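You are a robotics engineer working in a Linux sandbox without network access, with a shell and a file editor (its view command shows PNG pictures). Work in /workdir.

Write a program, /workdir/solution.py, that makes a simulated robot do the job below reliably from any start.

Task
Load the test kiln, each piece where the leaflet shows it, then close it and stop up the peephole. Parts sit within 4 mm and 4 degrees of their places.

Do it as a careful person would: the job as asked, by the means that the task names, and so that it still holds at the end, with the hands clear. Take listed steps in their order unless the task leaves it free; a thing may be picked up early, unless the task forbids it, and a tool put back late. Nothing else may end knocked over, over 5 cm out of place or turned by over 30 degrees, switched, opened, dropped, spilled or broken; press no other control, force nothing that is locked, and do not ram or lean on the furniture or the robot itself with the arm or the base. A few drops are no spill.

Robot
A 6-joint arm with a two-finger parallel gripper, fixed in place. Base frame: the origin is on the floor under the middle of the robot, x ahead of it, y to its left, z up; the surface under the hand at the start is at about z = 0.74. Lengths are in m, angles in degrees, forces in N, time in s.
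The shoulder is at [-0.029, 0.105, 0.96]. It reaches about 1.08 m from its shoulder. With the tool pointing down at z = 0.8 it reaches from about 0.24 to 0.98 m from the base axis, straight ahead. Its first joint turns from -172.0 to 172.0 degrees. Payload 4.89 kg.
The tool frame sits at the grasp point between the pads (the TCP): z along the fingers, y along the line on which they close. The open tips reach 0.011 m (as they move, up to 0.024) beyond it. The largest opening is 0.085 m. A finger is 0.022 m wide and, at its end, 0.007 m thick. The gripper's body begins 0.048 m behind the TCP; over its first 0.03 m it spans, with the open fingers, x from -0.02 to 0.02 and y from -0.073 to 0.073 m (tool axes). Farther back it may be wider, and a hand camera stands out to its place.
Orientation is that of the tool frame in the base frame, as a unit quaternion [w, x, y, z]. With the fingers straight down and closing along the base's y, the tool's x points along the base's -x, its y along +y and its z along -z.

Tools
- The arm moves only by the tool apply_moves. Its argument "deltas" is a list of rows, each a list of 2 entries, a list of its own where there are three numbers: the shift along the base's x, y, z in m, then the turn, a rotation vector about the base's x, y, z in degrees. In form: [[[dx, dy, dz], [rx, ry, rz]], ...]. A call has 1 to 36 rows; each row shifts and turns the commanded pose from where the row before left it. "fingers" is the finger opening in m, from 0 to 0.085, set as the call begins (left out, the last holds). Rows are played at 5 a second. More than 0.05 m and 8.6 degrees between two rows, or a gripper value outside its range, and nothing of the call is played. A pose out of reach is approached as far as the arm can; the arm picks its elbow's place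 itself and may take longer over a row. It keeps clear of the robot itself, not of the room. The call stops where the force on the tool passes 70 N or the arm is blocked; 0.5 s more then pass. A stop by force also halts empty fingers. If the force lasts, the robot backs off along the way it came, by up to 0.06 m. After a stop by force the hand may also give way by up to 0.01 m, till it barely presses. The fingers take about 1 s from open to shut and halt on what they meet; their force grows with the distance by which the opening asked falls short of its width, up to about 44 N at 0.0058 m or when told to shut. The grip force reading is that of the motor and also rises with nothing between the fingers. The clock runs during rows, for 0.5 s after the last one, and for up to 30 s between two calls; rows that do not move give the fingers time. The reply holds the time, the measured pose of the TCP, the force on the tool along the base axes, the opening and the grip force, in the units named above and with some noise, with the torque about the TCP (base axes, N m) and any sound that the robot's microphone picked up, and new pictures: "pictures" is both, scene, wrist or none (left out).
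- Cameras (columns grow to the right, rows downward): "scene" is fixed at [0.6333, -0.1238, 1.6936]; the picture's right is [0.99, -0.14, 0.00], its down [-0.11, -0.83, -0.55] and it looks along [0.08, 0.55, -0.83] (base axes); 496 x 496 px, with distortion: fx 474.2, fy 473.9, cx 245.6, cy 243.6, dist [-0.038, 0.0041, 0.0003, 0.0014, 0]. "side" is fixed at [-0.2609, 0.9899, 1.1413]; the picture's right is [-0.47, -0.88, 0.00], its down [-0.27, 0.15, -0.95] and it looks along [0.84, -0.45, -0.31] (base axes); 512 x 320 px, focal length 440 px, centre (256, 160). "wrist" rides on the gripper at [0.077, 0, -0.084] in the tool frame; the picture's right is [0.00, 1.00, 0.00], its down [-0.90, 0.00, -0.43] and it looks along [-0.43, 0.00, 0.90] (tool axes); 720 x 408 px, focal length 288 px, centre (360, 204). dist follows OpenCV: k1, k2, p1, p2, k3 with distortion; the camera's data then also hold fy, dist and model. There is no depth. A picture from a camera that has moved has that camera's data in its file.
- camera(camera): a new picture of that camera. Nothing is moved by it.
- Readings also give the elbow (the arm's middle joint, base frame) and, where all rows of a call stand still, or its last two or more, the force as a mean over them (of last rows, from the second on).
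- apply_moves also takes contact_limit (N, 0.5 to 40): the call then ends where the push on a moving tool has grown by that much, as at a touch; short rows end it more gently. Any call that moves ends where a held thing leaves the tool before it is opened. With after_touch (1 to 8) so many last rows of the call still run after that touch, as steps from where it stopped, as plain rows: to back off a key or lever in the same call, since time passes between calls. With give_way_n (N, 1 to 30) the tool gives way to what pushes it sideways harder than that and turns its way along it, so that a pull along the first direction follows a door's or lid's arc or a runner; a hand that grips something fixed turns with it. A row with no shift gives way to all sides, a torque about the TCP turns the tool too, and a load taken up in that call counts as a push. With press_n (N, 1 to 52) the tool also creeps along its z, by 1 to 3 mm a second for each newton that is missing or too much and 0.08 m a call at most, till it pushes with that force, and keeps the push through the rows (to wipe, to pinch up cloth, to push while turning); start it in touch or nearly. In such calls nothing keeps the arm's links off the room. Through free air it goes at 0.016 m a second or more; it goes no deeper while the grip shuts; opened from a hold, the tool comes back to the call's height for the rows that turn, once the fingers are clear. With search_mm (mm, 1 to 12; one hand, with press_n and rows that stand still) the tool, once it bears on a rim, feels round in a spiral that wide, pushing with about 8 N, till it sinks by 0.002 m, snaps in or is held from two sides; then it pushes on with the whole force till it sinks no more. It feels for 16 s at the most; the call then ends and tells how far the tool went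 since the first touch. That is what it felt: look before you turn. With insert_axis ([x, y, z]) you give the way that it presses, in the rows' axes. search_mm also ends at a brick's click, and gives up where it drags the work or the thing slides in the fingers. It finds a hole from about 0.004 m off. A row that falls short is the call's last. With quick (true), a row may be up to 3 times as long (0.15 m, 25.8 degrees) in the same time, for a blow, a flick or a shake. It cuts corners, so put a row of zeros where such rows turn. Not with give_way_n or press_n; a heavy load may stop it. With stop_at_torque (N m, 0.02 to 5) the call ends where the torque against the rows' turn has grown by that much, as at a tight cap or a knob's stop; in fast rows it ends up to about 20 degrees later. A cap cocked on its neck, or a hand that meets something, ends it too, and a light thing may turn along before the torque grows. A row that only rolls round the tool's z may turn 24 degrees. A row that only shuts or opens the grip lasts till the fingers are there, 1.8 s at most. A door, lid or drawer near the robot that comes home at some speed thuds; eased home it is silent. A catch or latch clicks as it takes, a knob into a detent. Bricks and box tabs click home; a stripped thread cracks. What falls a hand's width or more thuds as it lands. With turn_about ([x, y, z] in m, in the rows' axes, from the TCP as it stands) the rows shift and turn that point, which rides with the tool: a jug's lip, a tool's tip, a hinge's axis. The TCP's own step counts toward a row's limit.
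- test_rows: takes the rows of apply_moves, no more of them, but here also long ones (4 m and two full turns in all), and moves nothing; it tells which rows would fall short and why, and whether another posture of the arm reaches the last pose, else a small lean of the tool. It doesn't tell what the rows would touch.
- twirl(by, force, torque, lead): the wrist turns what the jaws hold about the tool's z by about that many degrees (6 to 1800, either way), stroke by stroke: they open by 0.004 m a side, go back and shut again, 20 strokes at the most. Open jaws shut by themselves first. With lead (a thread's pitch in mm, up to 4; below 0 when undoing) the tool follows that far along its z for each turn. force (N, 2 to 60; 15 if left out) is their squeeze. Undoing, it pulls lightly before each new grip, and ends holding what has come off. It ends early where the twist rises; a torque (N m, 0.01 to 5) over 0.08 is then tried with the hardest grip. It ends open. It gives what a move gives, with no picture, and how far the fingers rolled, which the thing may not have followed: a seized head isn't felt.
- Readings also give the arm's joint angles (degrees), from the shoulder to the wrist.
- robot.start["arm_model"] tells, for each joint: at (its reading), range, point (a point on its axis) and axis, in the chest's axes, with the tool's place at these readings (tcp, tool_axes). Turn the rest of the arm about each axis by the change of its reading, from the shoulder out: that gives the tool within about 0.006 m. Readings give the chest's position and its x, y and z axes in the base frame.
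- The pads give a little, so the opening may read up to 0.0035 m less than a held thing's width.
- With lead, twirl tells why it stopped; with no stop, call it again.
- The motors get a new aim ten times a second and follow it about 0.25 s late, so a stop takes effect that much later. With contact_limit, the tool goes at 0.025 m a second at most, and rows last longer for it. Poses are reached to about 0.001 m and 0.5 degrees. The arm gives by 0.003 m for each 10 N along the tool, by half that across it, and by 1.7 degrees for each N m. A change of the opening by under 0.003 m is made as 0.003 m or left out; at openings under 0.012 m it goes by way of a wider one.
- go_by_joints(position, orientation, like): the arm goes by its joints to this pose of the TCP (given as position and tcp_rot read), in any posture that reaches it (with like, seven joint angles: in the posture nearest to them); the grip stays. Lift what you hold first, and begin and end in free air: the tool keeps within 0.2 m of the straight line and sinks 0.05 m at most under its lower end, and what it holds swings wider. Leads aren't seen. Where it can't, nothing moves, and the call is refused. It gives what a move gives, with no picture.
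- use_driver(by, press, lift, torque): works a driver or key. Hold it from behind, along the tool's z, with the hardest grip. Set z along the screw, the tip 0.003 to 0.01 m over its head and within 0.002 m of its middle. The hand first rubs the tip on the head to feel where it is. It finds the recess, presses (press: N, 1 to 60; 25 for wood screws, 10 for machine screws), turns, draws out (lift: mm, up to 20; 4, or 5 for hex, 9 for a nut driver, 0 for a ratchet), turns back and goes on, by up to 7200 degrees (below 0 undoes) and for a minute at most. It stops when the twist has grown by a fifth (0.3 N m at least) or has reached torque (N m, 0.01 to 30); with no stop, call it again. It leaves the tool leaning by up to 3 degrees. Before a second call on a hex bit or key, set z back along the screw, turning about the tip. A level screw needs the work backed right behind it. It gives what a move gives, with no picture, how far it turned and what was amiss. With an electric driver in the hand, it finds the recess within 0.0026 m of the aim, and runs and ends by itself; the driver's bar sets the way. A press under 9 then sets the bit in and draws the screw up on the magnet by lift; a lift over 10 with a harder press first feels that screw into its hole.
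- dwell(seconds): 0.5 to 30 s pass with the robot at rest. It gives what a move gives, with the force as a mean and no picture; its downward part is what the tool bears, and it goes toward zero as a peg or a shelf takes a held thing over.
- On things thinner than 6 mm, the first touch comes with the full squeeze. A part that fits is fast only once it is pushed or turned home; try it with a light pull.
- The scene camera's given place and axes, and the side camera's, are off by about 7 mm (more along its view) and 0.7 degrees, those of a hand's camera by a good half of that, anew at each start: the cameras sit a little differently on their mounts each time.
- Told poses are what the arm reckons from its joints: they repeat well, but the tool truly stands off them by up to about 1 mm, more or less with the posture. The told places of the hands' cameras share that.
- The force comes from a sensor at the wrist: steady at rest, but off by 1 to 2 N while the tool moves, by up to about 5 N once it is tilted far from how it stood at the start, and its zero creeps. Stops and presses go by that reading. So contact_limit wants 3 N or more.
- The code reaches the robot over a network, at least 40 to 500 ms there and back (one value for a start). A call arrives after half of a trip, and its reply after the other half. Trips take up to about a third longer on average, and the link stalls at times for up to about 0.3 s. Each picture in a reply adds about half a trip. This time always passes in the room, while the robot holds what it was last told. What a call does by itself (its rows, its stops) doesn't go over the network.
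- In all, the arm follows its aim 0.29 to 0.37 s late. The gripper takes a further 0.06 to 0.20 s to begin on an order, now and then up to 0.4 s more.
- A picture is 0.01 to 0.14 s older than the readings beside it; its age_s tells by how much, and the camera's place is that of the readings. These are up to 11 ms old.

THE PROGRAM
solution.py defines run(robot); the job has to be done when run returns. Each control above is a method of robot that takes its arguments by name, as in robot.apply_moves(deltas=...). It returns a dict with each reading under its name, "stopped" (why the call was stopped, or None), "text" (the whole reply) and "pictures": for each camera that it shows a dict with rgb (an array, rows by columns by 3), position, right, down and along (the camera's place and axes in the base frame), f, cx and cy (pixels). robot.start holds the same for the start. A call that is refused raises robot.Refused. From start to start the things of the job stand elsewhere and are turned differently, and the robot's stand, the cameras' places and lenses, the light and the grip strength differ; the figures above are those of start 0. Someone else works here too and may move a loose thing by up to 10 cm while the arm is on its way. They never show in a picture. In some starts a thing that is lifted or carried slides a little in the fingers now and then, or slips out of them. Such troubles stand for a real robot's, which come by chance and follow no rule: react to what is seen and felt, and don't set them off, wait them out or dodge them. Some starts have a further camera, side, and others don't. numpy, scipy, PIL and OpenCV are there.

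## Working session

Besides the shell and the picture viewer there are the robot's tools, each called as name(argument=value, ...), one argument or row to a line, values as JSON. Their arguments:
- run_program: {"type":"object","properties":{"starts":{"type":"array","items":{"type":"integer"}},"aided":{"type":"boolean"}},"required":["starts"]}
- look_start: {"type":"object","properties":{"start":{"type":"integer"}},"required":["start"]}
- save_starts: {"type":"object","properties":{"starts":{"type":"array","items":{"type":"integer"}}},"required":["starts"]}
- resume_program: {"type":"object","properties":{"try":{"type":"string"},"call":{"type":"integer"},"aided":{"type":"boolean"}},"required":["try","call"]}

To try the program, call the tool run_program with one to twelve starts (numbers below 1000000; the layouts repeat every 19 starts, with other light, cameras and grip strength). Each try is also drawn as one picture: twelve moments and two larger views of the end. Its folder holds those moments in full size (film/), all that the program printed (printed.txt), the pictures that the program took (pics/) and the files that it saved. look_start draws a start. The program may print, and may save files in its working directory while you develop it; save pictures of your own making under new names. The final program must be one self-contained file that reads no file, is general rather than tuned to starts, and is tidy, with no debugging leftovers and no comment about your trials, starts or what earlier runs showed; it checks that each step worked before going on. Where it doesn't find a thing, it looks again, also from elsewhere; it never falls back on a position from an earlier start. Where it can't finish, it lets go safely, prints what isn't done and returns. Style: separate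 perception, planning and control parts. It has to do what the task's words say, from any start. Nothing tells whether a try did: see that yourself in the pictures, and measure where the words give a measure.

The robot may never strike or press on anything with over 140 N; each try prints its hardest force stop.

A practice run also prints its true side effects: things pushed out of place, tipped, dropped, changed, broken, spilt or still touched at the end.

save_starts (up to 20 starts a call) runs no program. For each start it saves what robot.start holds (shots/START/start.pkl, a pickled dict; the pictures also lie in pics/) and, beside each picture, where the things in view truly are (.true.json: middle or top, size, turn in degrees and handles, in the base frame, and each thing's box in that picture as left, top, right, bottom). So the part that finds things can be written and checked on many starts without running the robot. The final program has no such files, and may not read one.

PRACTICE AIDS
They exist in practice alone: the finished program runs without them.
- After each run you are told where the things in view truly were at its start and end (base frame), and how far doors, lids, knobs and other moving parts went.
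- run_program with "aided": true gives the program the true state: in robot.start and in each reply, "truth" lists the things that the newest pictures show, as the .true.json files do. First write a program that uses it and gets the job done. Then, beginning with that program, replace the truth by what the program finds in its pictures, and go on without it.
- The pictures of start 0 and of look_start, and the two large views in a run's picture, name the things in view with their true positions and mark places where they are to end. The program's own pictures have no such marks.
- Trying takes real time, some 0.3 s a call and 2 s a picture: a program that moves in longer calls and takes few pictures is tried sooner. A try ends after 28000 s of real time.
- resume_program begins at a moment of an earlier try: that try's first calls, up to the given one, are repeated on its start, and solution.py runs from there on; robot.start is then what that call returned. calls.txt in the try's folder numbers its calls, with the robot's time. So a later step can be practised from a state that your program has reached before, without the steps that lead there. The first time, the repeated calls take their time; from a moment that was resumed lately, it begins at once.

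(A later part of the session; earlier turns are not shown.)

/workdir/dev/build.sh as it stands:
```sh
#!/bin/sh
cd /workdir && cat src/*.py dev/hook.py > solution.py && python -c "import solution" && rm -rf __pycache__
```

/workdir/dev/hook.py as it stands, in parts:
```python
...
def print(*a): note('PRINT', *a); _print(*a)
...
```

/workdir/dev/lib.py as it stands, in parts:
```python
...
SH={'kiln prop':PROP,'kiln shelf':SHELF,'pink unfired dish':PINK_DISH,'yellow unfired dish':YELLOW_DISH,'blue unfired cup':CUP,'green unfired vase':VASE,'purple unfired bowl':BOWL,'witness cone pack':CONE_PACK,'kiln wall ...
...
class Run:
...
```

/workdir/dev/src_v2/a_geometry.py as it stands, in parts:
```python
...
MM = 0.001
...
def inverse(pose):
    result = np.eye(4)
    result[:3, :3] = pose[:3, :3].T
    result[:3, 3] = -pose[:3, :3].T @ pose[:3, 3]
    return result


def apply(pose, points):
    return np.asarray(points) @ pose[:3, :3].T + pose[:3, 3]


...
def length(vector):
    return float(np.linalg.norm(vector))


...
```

resume_program(
  try="027_start104",
  call=225,
  aided=true,
)

```text
start 104: the program ran to its end; ended at 648 s after 15 calls; force stops 0; side effects: none; picture: runs/028_start104/film.png
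truly, at the start (base frame, m): kiln prop middle [0.424, 0.741, 0.759], turned -60.0 degrees; kiln shelf middle [0.335, 0.682, 0.744], turned 130.0 degrees; kiln prop middle [0.248, 0.754, 0.759], turned -67.0 degrees; kiln shelf middle [0.524, 0.447, 0.744], turned 35.0 degrees; pink unfired dish middle [0.607, 0.371, 0.751], turned 152.0 degrees; yellow unfired dish middle [0.714, 0.309, 0.751], turned 79.0 degrees; blue unfired cup middle [0.775, 0.165, 0.759], turned -88.0 degrees; green unfired vase middle [0.699, 0.428, 0.761], turned -43.0 degrees; purple unfired bowl middle [0.788, 0.623, 0.754], turned -122.0 degrees; witness cone pack middle [0.764, 0.513, 0.758], turned -143.0 degrees; kiln wall section middle [0.493, 0.932, 0.795], turned 56.0 degrees; kiln lid middle [0.892, 0.378, 0.766], turned 150.0 degrees; peephole bung middle [0.732, 0.218, 0.752], turned 99.0 degrees
truly, at the end (base frame, m): kiln prop middle [0.644, 0.63, 0.802], turned 135.0 degrees; kiln shelf middle [0.633, 0.569, 0.825], turned 135.0 degrees; kiln prop middle [0.572, 0.558, 0.802], turned 135.0 degrees; kiln shelf middle [0.583, 0.619, 0.825], turned 135.0 degrees; pink unfired dish middle [0.586, 0.616, 0.794], turned -137.0 degrees; yellow unfired dish middle [0.629, 0.573, 0.794], turned 11.0 degrees; blue unfired cup middle [0.606, 0.642, 0.849], turned -73.0 degrees; green unfired vase middle [0.656, 0.592, 0.851], turned -16.0 degrees; purple unfired bowl middle [0.56, 0.595, 0.844], turned -173.0 degrees; witness cone pack middle [0.609, 0.546, 0.848], turned 135.0 degrees; kiln wall section middle [0.494, 0.932, 0.795], turned 63.0 degrees; kiln lid middle [0.892, 0.378, 0.766], turned 150.0 degrees; peephole bung middle [0.732, 0.218, 0.752], turned 99.0 degrees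; raku jar middle [0.523, 1.202, 0.784], turned -45.0 degrees; test kiln leaflet middle [0.849, 0.799, 0.873], turned -42.0 degrees
   13 [0.4958 0.9071 0.9067] [1.0, 2.0, -1.0] None None [([0.558, 1.003, 0.795], 54.0, 0)]
   14 [0.5183 0.9517 0.864 ] [0.4, 2.1, -1.2] None None [([0.558, 1.003, 0.795], 54.0, 0)]
   5 [0.5199 0.9548 0.8623] [0.6, 1.2, -1.0] None None [([0.558, 1.003, 0.795], 54.0, 0)]
   1 [0.5199 0.9547 0.8621] [0.6, 1.7, -1.0] None None [([0.558, 1.003, 0.795], 54.0, 0)]
   21 [0.4616 0.8736 0.8684] [3.8, 4.8, 3.9] None None [([0.5, 0.942, 0.795], 63.0, 0)]
   6 [0.4586 0.8698 0.8687] [3.4, 5.3, 4.2] None None [([0.497, 0.938, 0.795], 63.0, 0)]
   1 [0.4586 0.8698 0.8687] [3.2, 5.1, 4.1] None None [([0.497, 0.938, 0.795], 63.0, 0)]
haul 0.4 [3.2, 5.1, 4.1] [ 56.  80.  24. 153.  84.  -5.]
   6 [0.434  0.8208 0.9108] [0.8, 2.1, -1.3] None None [([0.494, 0.932, 0.795], 63.0, 0)]
   1 [0.4352 0.8215 0.9139] [0.7, 1.7, -1.8] None None [([0.494, 0.932, 0.795], 63.0, 0)]
   10 [0.3924 0.9073 0.9595] [1.3, 0.2, -0.7] None None [([0.494, 0.932, 0.795], 63.0, 0)]
   1 [0.3925 0.9074 0.9594] [1.2, 0.0, -0.5] None None [([0.494, 0.932, 0.795], 63.0, 0)]
   11 [0.4919 0.8679 0.9872] [0.7, 1.7, -0.8] None None [([0.494, 0.932, 0.795], 63.0, 0)]
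   1 [0.4918 0.8681 0.9871] [0.3, 1.7, -0.7] None None [([0.494, 0.932, 0.795], 63.0, 0)]
   7 [0.4543 0.8828 0.9841] [0.6, 1.0, -0.2] None None [([0.494, 0.932, 0.795], 63.0, 0)]
   1 [0.4546 0.8826 0.9843] [0.8, 0.9, -0.3] None None [([0.494, 0.932, 0.795], 63.0, 0)]
sight wall section 0.76 [0.0188 9.5557]
```

```bash
cd /workdir; sh dev/build.sh; cp solution.py dev/solution_029.py
```

```text
(no output)
```

run_program(
  starts=[104,200,201,202,203,204,205,206,207,208,209,210],
  aided=true,
)

```text
start 104: the program ran to its end; ended at 844 s after 308 calls; force stops 0; side effects: none; picture: runs/029_start104/film.png
truly, at the start (base frame, m): kiln prop middle [0.424, 0.741, 0.759], turned -60.0 degrees; kiln shelf middle [0.335, 0.682, 0.744], turned 130.0 degrees; kiln prop middle [0.248, 0.754, 0.759], turned -67.0 degrees; kiln shelf middle [0.524, 0.447, 0.744], turned 35.0 degrees; pink unfired dish middle [0.607, 0.371, 0.751], turned 152.0 degrees; yellow unfired dish middle [0.714, 0.309, 0.751], turned 79.0 degrees; blue unfired cup middle [0.775, 0.165, 0.759], turned -88.0 degrees; green unfired vase middle [0.699, 0.428, 0.761], turned -43.0 degrees; purple unfired bowl middle [0.788, 0.623, 0.754], turned -122.0 degrees; witness cone pack middle [0.764, 0.513, 0.758], turned -143.0 degrees; kiln wall section middle [0.493, 0.932, 0.795], turned 56.0 degrees; kiln lid middle [0.892, 0.378, 0.766], turned 150.0 degrees; peephole bung middle [0.732, 0.218, 0.752], turned 99.0 degrees
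truly, at the end (base frame, m): kiln prop middle [0.644, 0.63, 0.802], turned 135.0 degrees; kiln shelf middle [0.632, 0.569, 0.825], turned 135.0 degrees; kiln prop middle [0.572, 0.558, 0.802], turned 135.0 degrees; kiln shelf middle [0.583, 0.618, 0.825], turned 135.0 degrees; pink unfired dish middle [0.586, 0.616, 0.794], turned -139.0 degrees; yellow unfired dish middle [0.63, 0.572, 0.794], turned 12.0 degrees; blue unfired cup middle [0.606, 0.642, 0.849], turned -61.0 degrees; green unfired vase middle [0.656, 0.593, 0.851], turned -21.0 degrees; purple unfired bowl middle [0.56, 0.596, 0.844], turned -177.0 degrees; witness cone pack middle [0.609, 0.545, 0.848], turned 135.0 degrees; kiln wall section middle [0.609, 0.595, 0.83], turned -45.0 degrees; kiln lid middle [0.607, 0.595, 0.904], turned 135.0 degrees; peephole bung middle [0.565, 0.5, 0.848], turned -44.0 degrees; test kiln leaflet middle [0.849, 0.799, 0.873], turned -42.0 degrees
The kiln is loaded and closed, and the peephole is stopped.

start 200: the program ran to its end; ended at 756 s after 298 calls; force stops 0; side effects: none; picture: runs/029_start200/film.png
truly, at the start (base frame, m): kiln prop middle [0.112, 0.722, 0.759], turned 120.0 degrees; kiln shelf middle [0.253, 0.609, 0.744], turned -28.0 degrees; kiln prop middle [0.181, 0.763, 0.759], turned -39.0 degrees; kiln shelf middle [0.343, 0.55, 0.744], turned 118.0 degrees; pink unfired dish middle [0.476, 0.362, 0.751], turned -5.0 degrees; yellow unfired dish middle [0.701, 0.172, 0.751], turned -59.0 degrees; blue unfired cup middle [0.726, 0.459, 0.759], turned -80.0 degrees; green unfired vase middle [0.426, 0.434, 0.761], turned 103.0 degrees; purple unfired bowl middle [0.566, 0.281, 0.754], turned 98.0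 degrees; witness cone pack middle [0.64, 0.233, 0.758], turned 65.0 degrees; kiln wall section middle [0.316, 0.865, 0.795], turned 155.0 degrees; kiln lid middle [0.825, 0.331, 0.766], turned 127.0 degrees; peephole bung middle [0.761, 0.075, 0.752], turned 145.0 degrees
truly, at the end (base frame, m): kiln prop middle [0.502, 0.488, 0.802], turned -45.0 degrees; kiln shelf middle [0.562, 0.499, 0.825], turned -45.0 degrees; kiln prop middle [0.573, 0.559, 0.802], turned -45.0 degrees; kiln shelf middle [0.512, 0.548, 0.825], turned 135.0 degrees; pink unfired dish middle [0.515, 0.545, 0.794], turned -30.0 degrees; yellow unfired dish middle [0.56, 0.502, 0.794], turned -75.0 degrees; blue unfired cup middle [0.535, 0.572, 0.849], turned -139.0 degrees; green unfired vase middle [0.586, 0.523, 0.851], turned 90.0 degrees; purple unfired bowl middle [0.489, 0.525, 0.844], turned 175.0 degrees; witness cone pack middle [0.539, 0.476, 0.848], turned 135.0 degrees; kiln wall section middle [0.537, 0.525, 0.83], turned -45.0 degrees; kiln lid middle [0.537, 0.525, 0.904], turned 135.0 degrees; peephole bung middle [0.493, 0.432, 0.848], turned -46.0 degrees; test kiln leaflet middle [0.723, 0.717, 0.873], turned -45.0 degrees
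wall section: the wall section is not where it was
The kiln is loaded and closed, and the peephole is stopped.

start 201: the program ran to its end; ended at 646 s after 290 calls; force stops 0; side effects: none; picture: runs/029_start201/film.png
truly, at the start (base frame, m): kiln prop middle [0.784, 0.004, 0.759], turned 29.0 degrees; kiln shelf middle [0.615, -0.211, 0.744], turned -125.0 degrees; kiln prop middle [0.697, -0.261, 0.759], turned -136.0 degrees; kiln shelf middle [0.462, -0.307, 0.744], turned -54.0 degrees; pink unfired dish middle [0.345, -0.399, 0.751], turned 60.0 degrees; yellow unfired dish middle [0.114, -0.702, 0.751], turned -37.0 degrees; blue unfired cup middle [0.325, -0.492, 0.759], turned 54.0 degrees; green unfired vase middle [0.244, -0.5, 0.761], turned 133.0 degrees; purple unfired bowl middle [0.608, -0.607, 0.754], turned -46.0 degrees; witness cone pack middle [0.259, -0.835, 0.758], turned -67.0 degrees; kiln wall section middle [0.862, -0.311, 0.795], turned 40.0 degrees; kiln lid middle [0.352, -0.712, 0.766], turned -138.0 degrees; peephole bung middle [0.188, -0.615, 0.752], turned -21.0 degrees
truly, at the end (base frame, m): kiln prop middle [0.428, -0.385, 0.761], turned -148.0 degrees; kiln shelf middle [0.615, -0.211, 0.744], turned -125.0 degrees; kiln prop middle [0.558, -0.504, 0.802], turned -135.0 degrees; kiln shelf middle [0.462, -0.307, 0.744], turned -54.0 degrees; pink unfired dish middle [0.526, -0.419, 0.794], turned 65.0 degrees; yellow unfired dish middle [0.501, -0.489, 0.794], turned -32.0 degrees; blue unfired cup middle [0.325, -0.492, 0.759], turned 54.0 degrees; green unfired vase middle [0.244, -0.5, 0.761], turned 133.0 degrees; purple unfired bowl middle [0.608, -0.607, 0.754], turned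 -46.0 degrees; witness cone pack middle [0.259, -0.835, 0.758], turned -67.0 degrees; kiln wall section middle [0.862, -0.311, 0.795], turned 40.0 degrees; kiln lid middle [0.352, -0.712, 0.766], turned -138.0 degrees; peephole bung middle [0.188, -0.615, 0.752], turned -21.0 degrees; test kiln leaflet middle [0.734, -0.712, 0.873], turned -127.0 degrees
prop: the piece does not go home
prop: the piece does not go home
prop: the piece does not go home
prop: the piece does not go home
prop: a move was stopped in row 6: the held thing left the tool
prop: the piece does not go home
prop: the piece does not go home
prop: the piece does not go home
Given up (too many attempts). Not in place: prop, shelf, shelf, green vase, blue cup, cone pack, purple bowl, wall section, lid, bung.

start 202: the program ran to its end; ended at 729 s after 287 calls; force stops 0; side effects: none; picture: runs/029_start202/film.png
truly, at the start (base frame, m): kiln prop middle [0.122, 0.667, 0.759], turned 129.0 degrees; kiln shelf middle [0.31, 0.575, 0.744], turned -47.0 degrees; kiln prop middle [0.234, 0.712, 0.759], turned -94.0 degrees; kiln shelf middle [0.401, 0.457, 0.744], turned -150.0 degrees; pink unfired dish middle [0.555, 0.302, 0.751], turned 148.0 degrees; yellow unfired dish middle [0.834, 0.021, 0.751], turned 27.0 degrees; blue unfired cup middle [0.59, 0.227, 0.759], turned 54.0 degrees; green unfired vase middle [0.46, 0.541, 0.761], turned -173.0 degrees; purple unfired bowl middle [0.815, 0.452, 0.754], turned -156.0 degrees; witness cone pack middle [0.907, 0.078, 0.758], turned -90.0 degrees; kiln wall section middle [0.431, 0.753, 0.795], turned -45.0 degrees; kiln lid middle [0.861, 0.241, 0.766], turned -36.0 degrees; peephole bung middle [0.718, 0.117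, 0.752], turned -176.0 degrees
truly, at the end (base frame, m): kiln prop middle [0.572, 0.417, 0.802], turned -45.0 degrees; kiln shelf middle [0.633, 0.427, 0.825], turned -45.0 degrees; kiln prop middle [0.644, 0.488, 0.802], turned 135.0 degrees; kiln shelf middle [0.583, 0.477, 0.825], turned 135.0 degrees; pink unfired dish middle [0.586, 0.474, 0.794], turned 116.0 degrees; yellow unfired dish middle [0.63, 0.431, 0.794], turned -15.0 degrees; blue unfired cup middle [0.607, 0.501, 0.849], turned -14.0 degrees; green unfired vase middle [0.657, 0.451, 0.851], turned 138.0 degrees; purple unfired bowl middle [0.559, 0.454, 0.844], turned 157.0 degrees; witness cone pack middle [0.61, 0.405, 0.848], turned -45.0 degrees; kiln wall section middle [0.608, 0.454, 0.83], turned -45.0 degrees; kiln lid middle [0.608, 0.452, 0.904], turned -45.0 degrees; peephole bung middle [0.565, 0.36, 0.848], turned -45.0 degrees; test kiln leaflet middle [0.822, 0.673, 0.873], turned -47.0 degrees
prop: a move was stopped in row 6: the held thing left the tool
The kiln is loaded and closed, and the peephole is stopped.

start 203: the program ran to its end; ended at 739 s after 305 calls; force stops 0; side effects: none; picture: runs/029_start203/film.png
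truly, at the start (base frame, m): kiln prop middle [0.262, 0.613, 0.759], turned -44.0 degrees; kiln shelf middle [0.379, 0.572, 0.744], turned -42.0 degrees; kiln prop middle [0.274, 0.723, 0.759], turned 118.0 degrees; kiln shelf middle [0.435, 0.504, 0.744], turned -37.0 degrees; pink unfired dish middle [0.599, 0.286, 0.751], turned -35.0 degrees; yellow unfired dish middle [0.689, 0.26, 0.751], turned 28.0 degrees; blue unfired cup middle [0.549, 0.339, 0.759], turned 169.0 degrees; green unfired vase middle [0.794, 0.512, 0.761], turned -16.0 degrees; purple unfired bowl middle [0.748, 0.337, 0.754], turned 37.0 degrees; witness cone pack middle [0.747, 0.188, 0.758], turned -121.0 degrees; kiln wall section middle [0.479, 0.761, 0.795], turned -49.0 degrees; kiln lid middle [0.931, 0.283, 0.766], turned 143.0 degrees; peephole bung middle [0.841, 0.159, 0.752], turned -104.0 degrees
truly, at the end (base frame, m): kiln prop middle [0.68, 0.524, 0.802], turned 135.0 degrees; kiln shelf middle [0.669, 0.463, 0.825], turned -45.0 degrees; kiln prop middle [0.608, 0.452, 0.802], turned -45.0 degrees; kiln shelf middle [0.619, 0.512, 0.825], turned -45.0 degrees; pink unfired dish middle [0.622, 0.511, 0.794], turned 18.0 degrees; yellow unfired dish middle [0.666, 0.466, 0.794], turned -19.0 degrees; blue unfired cup middle [0.642, 0.537, 0.849], turned 102.0 degrees; green unfired vase middle [0.692, 0.487, 0.851], turned -13.0 degrees; purple unfired bowl middle [0.595, 0.49, 0.844], turned 36.0 degrees; witness cone pack middle [0.645, 0.44, 0.848], turned -45.0 degrees; kiln wall section middle [0.644, 0.488, 0.83], turned -45.0 degrees; kiln lid middle [0.644, 0.488, 0.904], turned 136.0 degrees; peephole bung middle [0.6, 0.395, 0.848], turned -44.0 degrees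; test kiln leaflet middle [0.827, 0.746, 0.873], turned -43.0 degrees
The kiln is loaded and closed, and the peephole is stopped.

start 204: the program ran to its end; ended at 697 s after 274 calls; force stops 0; side effects: none; picture: runs/029_start204/film.png
truly, at the start (base frame, m): kiln prop middle [0.213, 0.639, 0.759], turned -47.0 degrees; kiln shelf middle [0.27, 0.544, 0.744], turned -42.0 degrees; kiln prop middle [0.078, 0.72, 0.759], turned 33.0 degrees; kiln shelf middle [0.392, 0.556, 0.744], turned -40.0 degrees; pink unfired dish middle [0.496, 0.259, 0.751], turned 152.0 degrees; yellow unfired dish middle [0.745, 0.054, 0.751], turned -155.0 degrees; blue unfired cup middle [0.875, 0.022, 0.759], turned -141.0 degrees; green unfired vase middle [0.751, 0.386, 0.761], turned -108.0 degrees; purple unfired bowl middle [0.642, 0.274, 0.754], turned 27.0 degrees; witness cone pack middle [0.689, 0.544, 0.758], turned 118.0 degrees; kiln wall section middle [0.333, 0.822, 0.795], turned -21.0 degrees; kiln lid middle [0.821, 0.245, 0.766], turned -46.0 degrees; peephole bung middle [0.653, 0.143, 0.752], turned 127.0 degrees
truly, at the end (base frame, m): kiln prop middle [0.573, 0.489, 0.802], turned 135.0 degrees; kiln shelf middle [0.562, 0.428, 0.825], turned -45.0 degrees; kiln prop middle [0.501, 0.417, 0.802], turned -45.0 degrees; kiln shelf middle [0.512, 0.477, 0.825], turned -45.0 degrees; pink unfired dish middle [0.514, 0.474, 0.794], turned 135.0 degrees; yellow unfired dish middle [0.559, 0.431, 0.794], turned 160.0 degrees; blue unfired cup middle [0.536, 0.501, 0.849], turned -107.0 degrees; green unfired vase middle [0.586, 0.452, 0.851], turned -53.0 degrees; purple unfired bowl middle [0.489, 0.454, 0.844], turned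 50.0 degrees; witness cone pack middle [0.538, 0.404, 0.848], turned 135.0 degrees; kiln wall section middle [0.538, 0.453, 0.83], turned -45.0 degrees; kiln lid middle [0.538, 0.453, 0.904], turned -45.0 degrees; peephole bung middle [0.495, 0.36, 0.848], turned -45.0 degrees; test kiln leaflet middle [0.769, 0.686, 0.873], turned -48.0 degrees
The kiln is loaded and closed, and the peephole is stopped.

start 205: the program ran to its end; ended at 2299 s after 935 calls; force stops 0; side effects: none; picture: runs/029_start205/film.png
truly, at the start (base frame, m): kiln prop middle [0.292, 0.666, 0.759], turned -53.0 degrees; kiln shelf middle [0.416, 0.625, 0.744], turned -44.0 degrees; kiln prop middle [0.376, 0.88, 0.759], turned -104.0 degrees; kiln shelf middle [0.472, 0.565, 0.744], turned -55.0 degrees; pink unfired dish middle [0.512, 0.46, 0.751], turned -16.0 degrees; yellow unfired dish middle [0.612, 0.335, 0.751], turned 79.0 degrees; blue unfired cup middle [0.717, 0.359, 0.759], turned -156.0 degrees; green unfired vase middle [0.784, 0.252, 0.761], turned -155.0 degrees; purple unfired bowl middle [0.888, 0.404, 0.754], turned -45.0 degrees; witness cone pack middle [0.775, 0.166, 0.758], turned 159.0 degrees; kiln wall section middle [0.539, 0.784, 0.795], turned -46.0 degrees; kiln lid middle [0.995, 0.236, 0.766], turned -127.0 degrees; peephole bung middle [0.906, 0.09, 0.752], turned -75.0 degrees
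truly, at the end (base frame, m): kiln prop middle [0.714, 0.559, 0.802], turned 135.0 degrees; kiln shelf middle [0.703, 0.498, 0.825], turned -45.0 degrees; kiln prop middle [0.643, 0.487, 0.802], turned 135.0 degrees; kiln shelf middle [0.654, 0.548, 0.825], turned -45.0 degrees; pink unfired dish middle [0.656, 0.545, 0.794], turned -30.0 degrees; yellow unfired dish middle [0.701, 0.501, 0.794], turned 13.0 degrees; blue unfired cup middle [0.677, 0.571, 0.849], turned -165.0 degrees; green unfired vase middle [0.727, 0.521, 0.851], turned -139.0 degrees; purple unfired bowl middle [0.63, 0.524, 0.844], turned -48.0 degrees; kiln wall section middle [0.679, 0.524, 0.83], turned -45.0 degrees; kiln lid middle [0.679, 0.523, 0.904], turned -135.0 degrees; peephole bung middle [0.636, 0.429, 0.848], turned -45.0 degrees; test kiln leaflet middle [0.911, 0.755, 0.873], turned -48.0 degrees
shelf: a move was stopped in row 11: the held thing left the tool
shelf: a move was stopped in row 6: the held thing left the tool
shelf: a move was stopped in row 6: the held thing left the tool
shelf: the shelf is not where it was
The kiln is loaded and closed, and the peephole is stopped.

start 206: the program ran to its end; ended at 723 s after 298 calls; force stops 0; side effects: none; picture: runs/029_start206/film.png
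truly, at the start (base frame, m): kiln prop middle [0.394, 0.773, 0.759], turned -43.0 degrees; kiln shelf middle [0.451, 0.6, 0.744], turned -39.0 degrees; kiln prop middle [0.348, 0.681, 0.759], turned -30.0 degrees; kiln shelf middle [0.649, 0.657, 0.744], turned 102.0 degrees; pink unfired dish middle [0.769, 0.316, 0.751], turned -94.0 degrees; yellow unfired dish middle [0.597, 0.372, 0.751], turned 80.0 degrees; blue unfired cup middle [0.887, 0.101, 0.759], turned 90.0 degrees; green unfired vase middle [0.711, 0.239, 0.761], turned 180.0 degrees; purple unfired bowl middle [0.501, 0.544, 0.754], turned 147.0 degrees; witness cone pack middle [1.028, 0.134, 0.758], turned -121.0 degrees; kiln wall section middle [0.553, 0.873, 0.795], turned -32.0 degrees; kiln lid middle [0.982, 0.293, 0.766], turned 135.0 degrees; peephole bung middle [0.914, 0.162, 0.752], turned 63.0 degrees
truly, at the end (base frame, m): kiln prop middle [0.679, 0.452, 0.802], turned 135.0 degrees; kiln shelf middle [0.738, 0.463, 0.825], turned -45.0 degrees; kiln prop middle [0.75, 0.525, 0.802], turned -45.0 degrees; kiln shelf middle [0.689, 0.513, 0.825], turned 135.0 degrees; pink unfired dish middle [0.692, 0.51, 0.794], turned -64.0 degrees; yellow unfired dish middle [0.736, 0.467, 0.794], turned 4.0 degrees; blue unfired cup middle [0.713, 0.536, 0.849], turned 31.0 degrees; green unfired vase middle [0.762, 0.487, 0.851], turned 174.0 degrees; purple unfired bowl middle [0.666, 0.489, 0.844], turned 103.0 degrees; witness cone pack middle [0.716, 0.44, 0.848], turned -45.0 degrees; kiln wall section middle [0.714, 0.488, 0.83], turned -45.0 degrees; kiln lid middle [0.714, 0.489, 0.904], turned 136.0 degrees; peephole bung middle [0.671, 0.395, 0.848], turned -45.0 degrees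; test kiln leaflet middle [0.925, 0.663, 0.873], turned -49.0 degrees
The kiln is loaded and closed, and the peephole is stopped.

start 207: the program ran to its end; ended at 681 s after 271 calls; force stops 0; side effects: none; picture: runs/029_start207/film.png
truly, at the start (base frame, m): kiln prop middle [0.208, 0.658, 0.759], turned 133.0 degrees; kiln shelf middle [0.481, 0.633, 0.744], turned -51.0 degrees; kiln prop middle [0.327, 0.686, 0.759], turned 151.0 degrees; kiln shelf middle [0.442, 0.474, 0.744], turned -159.0 degrees; pink unfired dish middle [0.834, 0.1, 0.751], turned -165.0 degrees; yellow unfired dish middle [0.711, 0.325, 0.751], turned -112.0 degrees; blue unfired cup middle [0.728, 0.241, 0.759], turned 131.0 degrees; green unfired vase middle [0.533, 0.382, 0.761], turned -38.0 degrees; purple unfired bowl middle [0.846, 0.372, 0.754], turned -109.0 degrees; witness cone pack middle [0.799, 0.171, 0.758], turned -35.0 degrees; kiln wall section middle [0.461, 0.87, 0.795], turned 27.0 degrees; kiln lid middle [0.962, 0.262, 0.766], turned 147.0 degrees; peephole bung middle [0.873, 0.033, 0.752], turned -153.0 degrees
truly, at the end (base frame, m): kiln prop middle [0.608, 0.452, 0.802], turned -45.0 degrees; kiln shelf middle [0.668, 0.463, 0.825], turned -45.0 degrees; kiln prop middle [0.679, 0.524, 0.802], turned 135.0 degrees; kiln shelf middle [0.619, 0.513, 0.825], turned 135.0 degrees; pink unfired dish middle [0.622, 0.509, 0.794], turned -92.0 degrees; yellow unfired dish middle [0.665, 0.466, 0.794], turned -93.0 degrees; blue unfired cup middle [0.642, 0.536, 0.849], turned 113.0 degrees; green unfired vase middle [0.692, 0.486, 0.851], turned -51.0 degrees; purple unfired bowl middle [0.595, 0.49, 0.844], turned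 -94.0 degrees; witness cone pack middle [0.645, 0.44, 0.848], turned -45.0 degrees; kiln wall section middle [0.644, 0.489, 0.83], turned -45.0 degrees; kiln lid middle [0.643, 0.489, 0.904], turned 135.0 degrees; peephole bung middle [0.6, 0.396, 0.848], turned -45.0 degrees; test kiln leaflet middle [0.882, 0.702, 0.873], turned -58.0 degrees
The kiln is loaded and closed, and the peephole is stopped.

start 208: the program ran to its end; ended at 700 s after 286 calls; force stops 0; side effects: none; picture: runs/029_start208/film.png
truly, at the start (base frame, m): kiln prop middle [0.201, 0.832, 0.759], turned -37.0 degrees; kiln shelf middle [0.314, 0.653, 0.744], turned -46.0 degrees; kiln prop middle [0.207, 0.727, 0.759], turned -41.0 degrees; kiln shelf middle [0.361, 0.54, 0.744], turned 47.0 degrees; pink unfired dish middle [0.637, 0.294, 0.751], turned -112.0 degrees; yellow unfired dish middle [0.674, 0.463, 0.751], turned -128.0 degrees; blue unfired cup middle [0.795, 0.178, 0.759], turned 146.0 degrees; green unfired vase middle [0.467, 0.443, 0.761], turned -38.0 degrees; purple unfired bowl middle [0.553, 0.357, 0.754], turned -61.0 degrees; witness cone pack middle [0.748, 0.462, 0.758], turned 45.0 degrees; kiln wall section middle [0.41, 0.827, 0.795], turned -53.0 degrees; kiln lid middle [0.85, 0.356, 0.766], turned -44.0 degrees; peephole bung middle [0.913, 0.192, 0.752], turned 41.0 degrees
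truly, at the end (base frame, m): kiln prop middle [0.537, 0.523, 0.802], turned 135.0 degrees; kiln shelf middle [0.598, 0.534, 0.825], turned -45.0 degrees; kiln prop middle [0.608, 0.595, 0.802], turned 135.0 degrees; kiln shelf middle [0.548, 0.584, 0.825], turned -45.0 degrees; pink unfired dish middle [0.551, 0.581, 0.794], turned -65.0 degrees; yellow unfired dish middle [0.595, 0.537, 0.794], turned -114.0 degrees; blue unfired cup middle [0.572, 0.607, 0.849], turned 75.0 degrees; green unfired vase middle [0.621, 0.557, 0.851], turned -57.0 degrees; purple unfired bowl middle [0.524, 0.56, 0.844], turned -27.0 degrees; witness cone pack middle [0.573, 0.511, 0.848], turned 135.0 degrees; kiln wall section middle [0.573, 0.56, 0.83], turned -45.0 degrees; kiln lid middle [0.572, 0.559, 0.904], turned -44.0 degrees; peephole bung middle [0.53, 0.466, 0.848], turned -45.0 degrees; test kiln leaflet middle [0.763, 0.843, 0.873], turned -41.0 degrees
The kiln is loaded and closed, and the peephole is stopped.

start 209: the program ran to its end; ended at 831 s after 300 calls; force stops 0; side effects: none; picture: runs/029_start209/film.png
truly, at the start (base frame, m): kiln prop middle [0.279, 0.693, 0.759], turned -51.0 degrees; kiln shelf middle [0.428, 0.6, 0.744], turned -33.0 degrees; kiln prop middle [0.294, 0.756, 0.759], turned -37.0 degrees; kiln shelf middle [0.559, 0.716, 0.744], turned -69.0 degrees; pink unfired dish middle [0.462, 0.507, 0.751], turned 83.0 degrees; yellow unfired dish middle [0.915, 0.125, 0.751], turned -119.0 degrees; blue unfired cup middle [0.666, 0.334, 0.759], turned 7.0 degrees; green unfired vase middle [0.6, 0.371, 0.761], turned -80.0 degrees; purple unfired bowl middle [0.796, 0.455, 0.754], turned 132.0 degrees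; witness cone pack middle [0.755, 0.244, 0.758], turned 66.0 degrees; kiln wall section middle [0.459, 0.925, 0.795], turned 78.0 degrees; kiln lid middle [0.937, 0.351, 0.766], turned 155.0 degrees; peephole bung middle [0.836, 0.23, 0.752], turned 45.0 degrees
truly, at the end (base frame, m): kiln prop middle [0.68, 0.595, 0.802], turned 135.0 degrees; kiln shelf middle [0.668, 0.534, 0.825], turned -45.0 degrees; kiln prop middle [0.607, 0.524, 0.802], turned 135.0 degrees; kiln shelf middle [0.619, 0.584, 0.825], turned -45.0 degrees; pink unfired dish middle [0.621, 0.581, 0.794], turned 106.0 degrees; yellow unfired dish middle [0.666, 0.537, 0.794], turned -137.0 degrees; blue unfired cup middle [0.642, 0.607, 0.849], turned -10.0 degrees; green unfired vase middle [0.692, 0.558, 0.851], turned -49.0 degrees; purple unfired bowl middle [0.595, 0.56, 0.844], turned -154.0 degrees; witness cone pack middle [0.645, 0.511, 0.848], turned 135.0 degrees; kiln wall section middle [0.643, 0.56, 0.83], turned -45.0 degrees; kiln lid middle [0.644, 0.56, 0.904], turned 135.0 degrees; peephole bung middle [0.6, 0.467, 0.848], turned -45.0 degrees; test kiln leaflet middle [0.831, 0.755, 0.873], turned -49.0 degrees
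The kiln is loaded and closed, and the peephole is stopped.

start 210: the program ran to its end; ended at 767 s after 307 calls; force stops 0; side effects: none; picture: runs/029_start210/film.png
truly, at the start (base frame, m): kiln prop middle [0.284, 0.848, 0.759], turned -43.0 degrees; kiln shelf middle [0.344, 0.685, 0.744], turned -48.0 degrees; kiln prop middle [0.261, 0.782, 0.759], turned 143.0 degrees; kiln shelf middle [0.416, 0.621, 0.744], turned -46.0 degrees; pink unfired dish middle [0.544, 0.446, 0.751], turned -59.0 degrees; yellow unfired dish middle [0.767, 0.366, 0.751], turned 135.0 degrees; blue unfired cup middle [0.641, 0.36, 0.759], turned 73.0 degrees; green unfired vase middle [0.722, 0.453, 0.761], turned 24.0 degrees; purple unfired bowl middle [0.794, 0.491, 0.754], turned -21.0 degrees; witness cone pack middle [0.828, 0.245, 0.758], turned -54.0 degrees; kiln wall section middle [0.431, 0.883, 0.795], turned -42.0 degrees; kiln lid middle [0.963, 0.31, 0.766], turned 55.0 degrees; peephole bung middle [0.839, 0.568, 0.752], turned 53.0 degrees
truly, at the end (base frame, m): kiln prop middle [0.573, 0.559, 0.802], turned -45.0 degrees; kiln shelf middle [0.633, 0.569, 0.825], turned -45.0 degrees; kiln prop middle [0.644, 0.63, 0.802], turned -45.0 degrees; kiln shelf middle [0.583, 0.619, 0.825], turned -45.0 degrees; pink unfired dish middle [0.586, 0.616, 0.794], turned -43.0 degrees; yellow unfired dish middle [0.63, 0.572, 0.794], turned 131.0 degrees; blue unfired cup middle [0.607, 0.642, 0.849], turned 39.0 degrees; green unfired vase middle [0.656, 0.592, 0.851], turned 38.0 degrees; purple unfired bowl middle [0.56, 0.595, 0.844], turned 14.0 degrees; witness cone pack middle [0.609, 0.546, 0.848], turned -45.0 degrees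; kiln wall section middle [0.608, 0.595, 0.83], turned -45.0 degrees; kiln lid middle [0.607, 0.595, 0.904], turned 45.0 degrees; peephole bung middle [0.565, 0.501, 0.848], turned -45.0 degrees; test kiln leaflet middle [0.811, 0.86, 0.873], turned -48.0 degrees
pink dish: the fingers did not shut on the piece
The kiln is loaded and closed, and the peephole is stopped.
```

```bash
cd /workdir; sed -n '/survey/,$p' runs/029_start201/notes.txt | cut -c1-150 | head -70
```

```text
22 p10 survey [ 0.5243 -0.4658  0.7392] -134.91 11 13 2
22 p10 move pink dish 0.6 0.0 [-70.  24. 126. 150.  90.  -4.] 
24 p11 sight pink dish 0.9 [0.0004 0.0013]
28 p11 grip 43.2 17.2 [-0.4, -0.3, 0.3] [ 0.2 -0.2  0.6]
29 p12 hold pink dish 0.66 0.78 [ 0.7 -0.  -0.3] [ 0.1  0.7 -0. ] 
32 p13 hold pink dish 0.83 0.83
35 p13 touch 0.3 [0.9, 0.5, 0.1] 43.2 [0.3 0.1 0.3]
39 p14 sight pink dish 0.75 [0.0002 0.0013]
39 p14 placed pink dish [0.2 0. ]
39 p14 move yellow dish 1.0 0.0 [-96.  44.  87. 131.  90.  28.] 
41 p15 sight yellow dish 0.91 [0.0003 0.0013]
45 p15 grip 43.7 16.9 [0.3, 0.2, -0.6] [ 0.   0.1 -0.7]
46 p16 hold yellow dish 0.54 0.79 [-0.3 -0.1 -0.5] [-0.  -1.8  0. ] 
49 p17 hold yellow dish 0.78 0.78
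52 p17 touch -0.6 [0.3, 0.3, 0.9] 43.7 [ 0.3 -0.1 -0.6]
56 p18 sight yellow dish 0.78 [0.0007 0.0013]
56 p18 placed yellow dish [0.7 0. ]
56 p18 move prop 7.8 1.9 [-39.  39.  95. 135.  80. -83.] 
58 p19 sight prop 0.89 [0.0008 0.1414]
62 p19 grip 18.0 24.2 [-0.5, -0.1, 2.9] [0.2 0.1 0.8]
63 p20 hold prop 0.74 0.9 [ 0.1 -0.2  1.2] [ 0.5 -0.2  0.1] 
66 p21 hold prop 0.59 0.91 [0.1 0.2 2.7] [-0.4  3.3 -0.2] SLID
69 p21 touch 0.1 [0.4, -0.6, -0.5] 18.0 [-0.5 -0.4  0.1]
73 p22 sight prop 0.86 [0.0013 0.1103]
73 p22 placed prop [1.3 0.1]
73 p22 move prop 1.6 0.0 [-10.  45.  82. 128.  90. -39.] 
75 p23 sight prop 0.91 [0.0008 0.0609]
79 p23 grip 18.0 23.7 [-0.6, 0.4, 2.0] [-0.2  0.3  0.2]
80 p24 hold prop 0.79 0.9 [-0.   0.1  0.6] [ 0.  -0.3  0.1] 
83 p25 hold prop 0.48 0.89 [ 0.1 -0.2  3.9] [ 0.1 -0.3 -0.1] SLID
85 p25 touch 22.1 [0.1, -0.1, 0.2] 18.0 [-0.2  0.  22.1]
87 p26 hold prop 0.85 0.85
89 p26 touch 21.7 [-0.9, 0.2, 0.8] 18.0 [-0.4 -0.2 21.7]
91 p27 hold prop 0.85 0.85
93 p27 touch 21.6 [-0.4, -0.4, 0.5] 18.0 [ 0.7  0.9 21.6]
94 p27 PRINT prop: the piece does not go home
96 p28 hold prop 0.83 0.83
99 p28 touch 0.1 [0.4, 0.3, 0.3] 18.0 [0.1 0.3 0.1]
103 p29 sight prop 0.93 [0.001  0.2942]
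103 p29 move prop 1.9 0.0 [-44.  40.  93. 133.  90.   2.] 
105 p30 sight prop 0.94 [0.0006 0.0527]
109 p30 grip 18.0 23.7 [0.6, -0.1, -0.4] [ 0.  -0.   0.3]
110 p31 hold prop 0.79 0.93 [-0.1  0.   1. ] [ 0.  -0.4  0.1] 
113 p32 hold prop 0.89 0.89
115 p32 touch 22.3 [0.1, 0.2, -0.2] 18.0 [ 0.7  0.5 22.3]
117 p33 hold prop 0.8 0.8
119 p33 touch 22.1 [0.2, -0.1, 0.0] 18.0 [-0.  -0.2 22.1]
121 p34 hold prop 0.81 0.81
123 p34 touch 22.4 [0.2, 0.4, 0.1] 18.0 [-0.   0.4 22.4]
124 p34 PRINT prop: the piece does not go home
126 p35 hold prop 0.82 0.82
129 p35 touch 0.2 [-0.3, -0.3, -0.8] 18.0 [-0.1 -0.3  0.2]
133 p36 sight prop 0.93 [0.0002 0.1729]
133 p36 move prop 1.9 0.0 [-44.  40.  93. 133.  90.   1.] 
135 p37 sight prop 0.94 [0.0003 0.0404]
139 p37 grip 18.0 22.7 [0.1, -0.3, -0.9] [0.3 0.4 1. ]
140 p38 hold prop 0.7 0.92 [-0.2  0.   1.3] [-0.  -0.5  0.2] 
143 p39 hold prop 0.9 0.9
145 p39 touch 22.8 [0.7, 0.0, 0.3] 18.0 [ 0.1  0.8 22.8]
147 p40 hold prop 0.87 0.87
149 p40 touch 22.8 [-0.2, 0.2, -0.1] 18.0 [ 0.2 -0.7 22.8]
151 p41 hold prop 0.85 0.85
153 p41 touch 22.7 [0.0, -0.6, -0.1] 18.0 [-0.2  0.8 22.7]
154 p41 PRINT prop: the piece does not go home
156 p42 hold prop 0.84 0.84
159 p42 touch 0.9 [-0.1, 0.3, 0.6] 18.0 [ 0.7 -0.2  0.9]
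163 p43 sight prop 0.95 [0.0007 0.3294]
163 p43 move prop 1.9 0.0 [-44.  40.  93. 133.  90.   1.] 
165 p44 sight prop 0.94 [0.0001 0.0012]
169 p44 grip 18.0 22.8 [0.7, 0.1, -0.2] [-0.1  0.   0. ]
```

View /workdir/runs/029_start201/film.png

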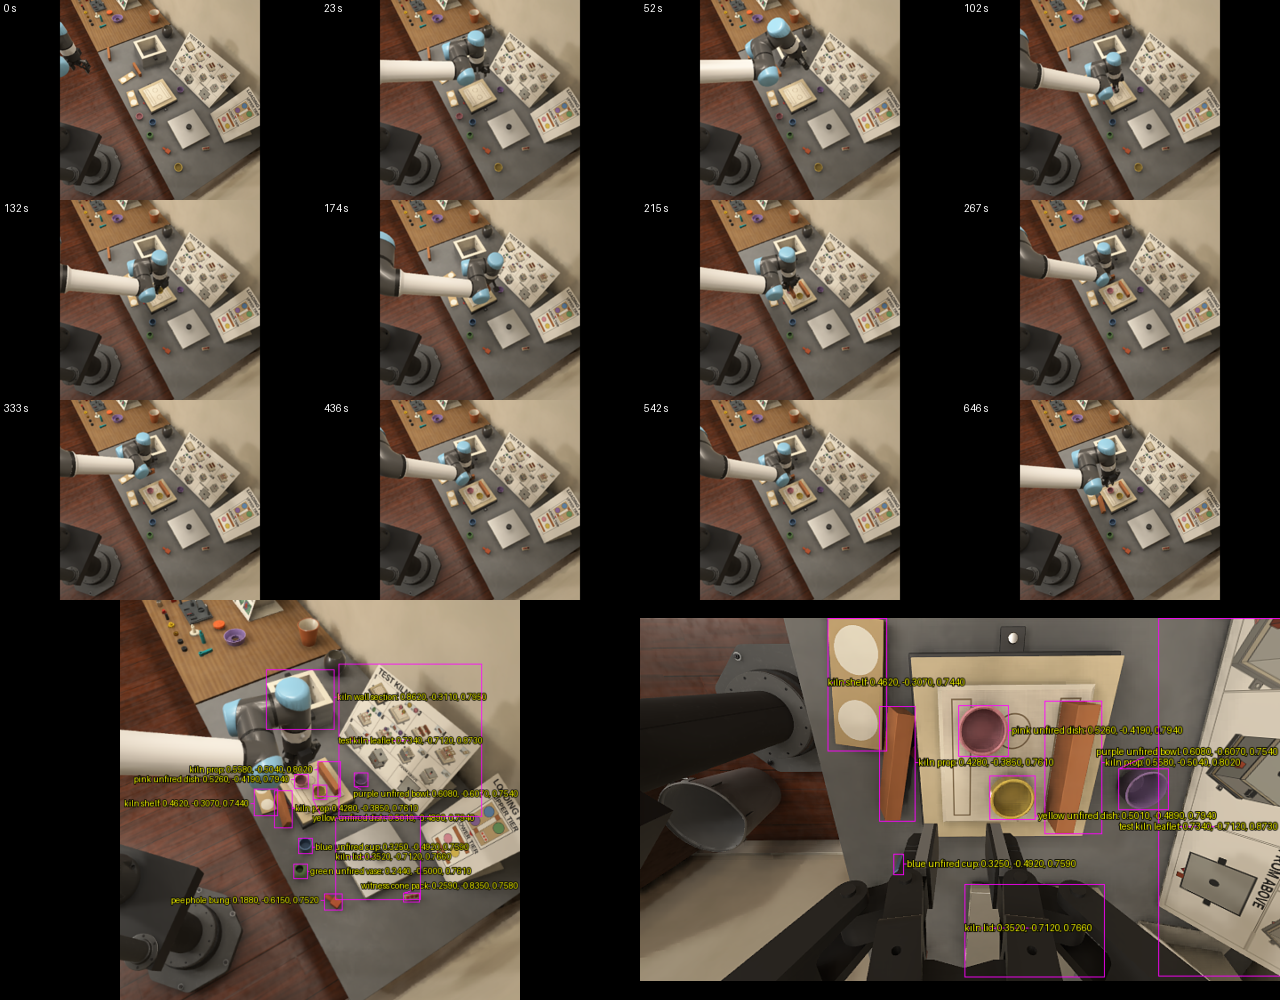

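```bash
cd /workdir; cat > dev/trk.py <<'E'
# python dev/trk.py RUN [word]: true changes of place, picture by picture (aided runs)
exec(open('/workdir/dev/lib.py').read())
R=Run(sys.argv[1]);k=inverse(R.scene[0].pose);last={}
for n,name,kw,r in R.calls:
    for t in r.get('truth') or []:
        if t['name'] not in SH or (len(sys.argv)>2 and sys.argv[2] not in t['name']): continue
        c=np.array(t['centre']);L=last.setdefault(t['name'],[])
        if not any(length(c-p)<.003 for p in L[-3 if 'prop' in t['name'] or 'shelf' in t['name'] else -1:]):
            L.append(c);print(n,round(r['t']),t['name'],(apply(k,c)/MM).round(),t.get('tilt'),'tcp',(apply(k,r['position'])/MM).round())
E
python dev/trk.py 029_start201 dish; sed -n '/survey/,$p' runs/029_start201/notes.txt | cut -c1-120 | tail -22
```

```text
1 4 pink unfired dish [  79. -174.   12.] 0 tcp [-11.   3. 311.]
1 4 yellow unfired dish [ 457. -124.   12.] 0 tcp [-11.   3. 311.]
30 90 pink unfired dish [  79. -175.   82.] 0 tcp [  78. -174.   98.]
31 93 pink unfired dish [-31.  -0. 125.] 0 tcp [-31.   0. 141.]
34 100 pink unfired dish [-30.   1.  59.] 0 tcp [-31.   0.  75.]
35 102 pink unfired dish [-30.   1.  55.] 0 tcp [-31.   0.  71.]
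47 127 yellow unfired dish [ 456. -123.   83.] 0 tcp [ 455. -123.   98.]
48 132 yellow unfired dish [ 33.  -0. 125.] 0 tcp [ 31.  -0. 140.]
51 138 yellow unfired dish [33. -0. 60.] 0 tcp [31. -0. 75.]
52 140 yellow unfired dish [33. -0. 55.] 0 tcp [31. -0. 70.]
57 154 pink unfired dish [-32. -35.  55.] 0 tcp [-246.  -23.  110.]
289 645 pink unfired dish [-34. -32.  55.] 0 tcp [ -1. -51. 200.]
247 p64 touch 21.7 [-0.7, -0.2, -0.1] 18.0 [-0.1  0.2 21.7]
249 p65 hold prop 0.9 0.9
251 p65 touch 21.3 [-0.3, -0.4, -2.3] 18.0 [-0.2  0.1 21.3]
253 p66 hold prop 0.78 0.91 [-0.  -0.  -0.2] [-0.   0.8 -0.1] SLID
255 p66 touch 21.6 [0.1, -0.4, -0.4] 18.0 [-0.1  0.3 21.6]
256 p66 PRINT prop: the piece does not go home
258 p67 hold prop 0.86 0.86
261 p67 touch -0.6 [0.2, -0.7, -0.2] 18.0 [ 0.4 -0.2 -0.6]
265 p68 sight prop 0.93 [0.0007 0.2326]
265 p68 move prop 1.9 0.0 [-44.  40.  93. 133.  90.   1.] 
267 p69 sight prop 0.93 [0.0002 0.0763]
271 p69 grip 18.0 23.8 [0.3, -0.5, -0.5] [ 0.2 -0.3 -0.7]
272 p70 hold prop 0.86 0.92 [-0.1  0.1 -0. ] [ 0.  -0.6 -0.1] 
275 p71 hold prop 0.89 0.89
277 p71 touch 21.4 [0.0, -0.3, -0.5] 18.0 [ 0.3  0.3 21.4]
279 p72 hold prop 0.9 0.9
281 p72 touch 21.1 [0.1, -0.6, 0.1] 18.0 [ 0.3  0.1 21.1]
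283 p73 hold prop 0.87 0.87
285 p73 touch 21.2 [-0.2, -0.4, 0.0] 18.0 [-0.7  0.4 21.2]
286 p73 PRINT prop: the piece does not go home
286 p73 PRINT Given up (too many attempts). Not in place: prop, shelf, shelf, green vase, blue cup, cone pack, purple bo
290 p73 cpu 75 sim 646.1 pictures 74
```

```bash
cd /workdir; sed -n '/survey/,$p' runs/029_start205/notes.txt | grep -v ' grip \| touch ' | cut -c1-110 | sed -n '20,110p'
```

```text
73 p22 move prop 2.7 0.2 [ 61.  71.  34. 114.  87. -14.] 
75 p23 sight prop 0.89 [0.0012 0.2223]
80 p24 hold prop 0.56 0.9 [-0.9 -0.2  1. ] [ 0.1 -0.4 -0. ] 
83 p25 hold prop 0.85 0.85
90 p26 sight prop 0.85 [0.0011 0.0896]
90 p26 placed prop [1.1 0.1]
94 p28 doubt? pink dish 2 0.62 [0. 0.]
94 p28 doubt? yellow dish 2 0.81 [0. 0.]
94 p28 doubt? prop 2 0.85 [0. 0.]
94 p28 doubt? prop 2 0.85 [0. 0.]
94 p28 move shelf 1.4 0.0 [ 43.  44.  88. 132.  90.   8.] 
96 p29 sight shelf 0.92 [0.0014 0.0533]
101 p30 hold shelf 0.75 0.87 [ 0.3 -0.2 -0.2] [ 0.  -0.   0.1] 
103 p30 !! stopped in row 11: the held thing left the tool; the commanded pose is now the measured one None
103 p30 PRINT shelf: a move was stopped in row 11: the held thing left the tool
107 p32 found shelf 0.76 [-0.143 -0.004  0.004] 0
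111 p34 doubt? pink dish 2 0.67 [0. 0.]
111 p34 doubt? yellow dish 2 0.82 [0. 0.]
111 p34 doubt? prop 2 0.82 [0. 0.]
111 p34 doubt? prop 2 0.82 [0. 0.]
111 p34 move shelf 2.0 0.0 [ 50.  46.  84. 130.  90.   4.] relay
113 p35 sight shelf 0.93 [0.0015 0.07  ]
118 p36 hold shelf 0.71 0.89 [ 0.5 -0.2 -0.3] [-0.1  0.1  0.2] 
121 p37 hold shelf 0.84 0.84
128 p38 sight shelf 0.91 [0.0004 0.1607]
128 p38 move shelf 1.8 0.0 [ 53.  49.  78. 127.  90. -83.] relay
130 p39 sight shelf 0.91 [0.0001 0.0007]
135 p40 hold shelf 0.73 0.88 [ 0.4 -0.1 -0.1] [-0.   0.1  0.1] 
136 p40 !! stopped in row 6: the held thing left the tool; the commanded pose is now the measured one None
136 p40 PRINT shelf: a move was stopped in row 6: the held thing left the tool
140 p42 found shelf 0.85 [-0.298 -0.098  0.004] 0
144 p44 doubt? pink dish 2 0.76 [0.001 0.   ]
144 p44 doubt? yellow dish 2 0.78 [0. 0.]
144 p44 doubt? prop 2 0.87 [0. 0.]
144 p44 doubt? prop 2 0.9 [0. 0.]
144 p44 move shelf 1.9 0.0 [ 53.  49.  78. 127.  90. -80.] relay
146 p45 sight shelf 0.91 [0.0014 0.0385]
151 p46 hold shelf 0.77 0.87 [ 0.3 -0.1 -0.4] [-0.3  0.1  0.1] 
154 p47 hold shelf 0.83 0.83
161 p48 sight shelf 0.91 [0.0006 0.0516]
161 p48 move shelf 1.8 0.0 [ 53.  49.  79. 127.  90. -80.] relay
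163 p49 sight shelf 0.92 [0.0001 0.0168]
168 p50 hold shelf 0.71 0.87 [ 0.4 -0.1 -0.5] [-0.1  0.   0.1] 
171 p51 hold shelf 0.83 0.83
178 p52 sight shelf 0.91 [0.0004 0.0097]
178 p52 move shelf 1.8 0.0 [ 53.  49.  78. 127.  90. -80.] relay
180 p53 sight shelf 0.9 [0.0004 0.0021]
185 p54 hold shelf 0.77 0.86 [-0.1 -0.1 -0.2] [-0.2  0.1 -0. ] 
188 p55 hold shelf 0.84 0.84
195 p56 sight shelf 0.92 [0.0006 0.0542]
195 p56 move shelf 1.8 0.0 [ 53.  49.  79. 127.  90. -80.] relay
197 p57 sight shelf 0.91 [0.0002 0.0028]
202 p58 hold shelf 0.56 0.88 [ 0.4 -0.1 -0.8] [-0.2 -0.4  0. ] 
205 p59 hold shelf 0.81 0.81
212 p60 sight shelf 0.91 [0.0008 0.0045]
212 p60 move shelf 1.8 0.0 [ 53.  49.  78. 127.  90. -80.] relay
214 p61 sight shelf 0.91 [0.0001 0.0055]
219 p62 hold shelf 0.84 0.88 [ 0.  -0.1 -0.2] [0.  0.1 0. ] 
222 p63 hold shelf 0.83 0.83
229 p64 sight shelf 0.91 [0.0004 0.0079]
229 p64 move shelf 1.8 0.0 [ 53.  49.  79. 127.  90. -80.] relay
231 p65 sight shelf 0.91 [0.0002 0.005 ]
236 p66 hold shelf 0.59 0.88 [-0.1 -0.1 -0.7] [-0.5 -0.2  0. ] 
239 p67 hold shelf 0.83 0.83
246 p68 sight shelf 0.91 [0.0002 0.0416]
246 p68 move shelf 1.8 0.0 [ 53.  49.  79. 127.  90. -80.] relay
248 p69 sight shelf 0.92 [0.0001 0.0136]
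253 p70 hold shelf 0.58 0.89 [ 0.3 -0.1 -1. ] [-0.2  0.1  0.3] 
256 p71 hold shelf 0.83 0.83
263 p72 sight shelf 0.91 [3.000e-04 4.636e-01]
263 p72 move shelf 1.8 0.0 [ 53.  49.  79. 127.  90. -79.] relay
265 p73 sight shelf 0.91 [0.0001 0.0001]
270 p74 hold shelf 0.81 0.86 [-0.1 -0.1 -0. ] [-0.1  0.1  0.2] 
273 p75 hold shelf 0.83 0.83
280 p76 sight shelf 0.91 [0.0003 0.2808]
280 p76 move shelf 1.8 0.0 [ 53.  49.  79. 127.  90. -79.] relay
282 p77 sight shelf 0.92 [0.0004 0.0076]
287 p78 hold shelf 0.52 0.88 [-0.4 -0.1 -0.5] [-0.3 -0.2  0.2] 
290 p79 hold shelf 0.83 0.83
297 p80 sight shelf 0.91 [0.0011 0.3553]
297 p80 move shelf 1.8 0.0 [ 53.  49.  78. 127.  90. -79.] relay
299 p81 sight shelf 0.91 [0.0003 0.0103]
304 p82 hold shelf 0.81 0.88 [-0.1 -0.1 -0.1] [-0.1  0.2  0.1] 
307 p83 hold shelf 0.84 0.84
314 p84 sight shelf 0.91 [0.0008 0.0219]
318 p86 doubt? pink dish 2 0.66 [0. 0.]
318 p86 doubt? yellow dish 2 0.85 [0. 0.]
318 p86 doubt? prop 2 0.89 [0. 0.]
318 p86 doubt? prop 2 0.92 [0. 0.]
318 p86 move shelf 1.8 0.0 [ 53.  49.  78. 127.  90. -79.] relay
320 p87 sight shelf 0.91 [0.0003 0.031 ]
```

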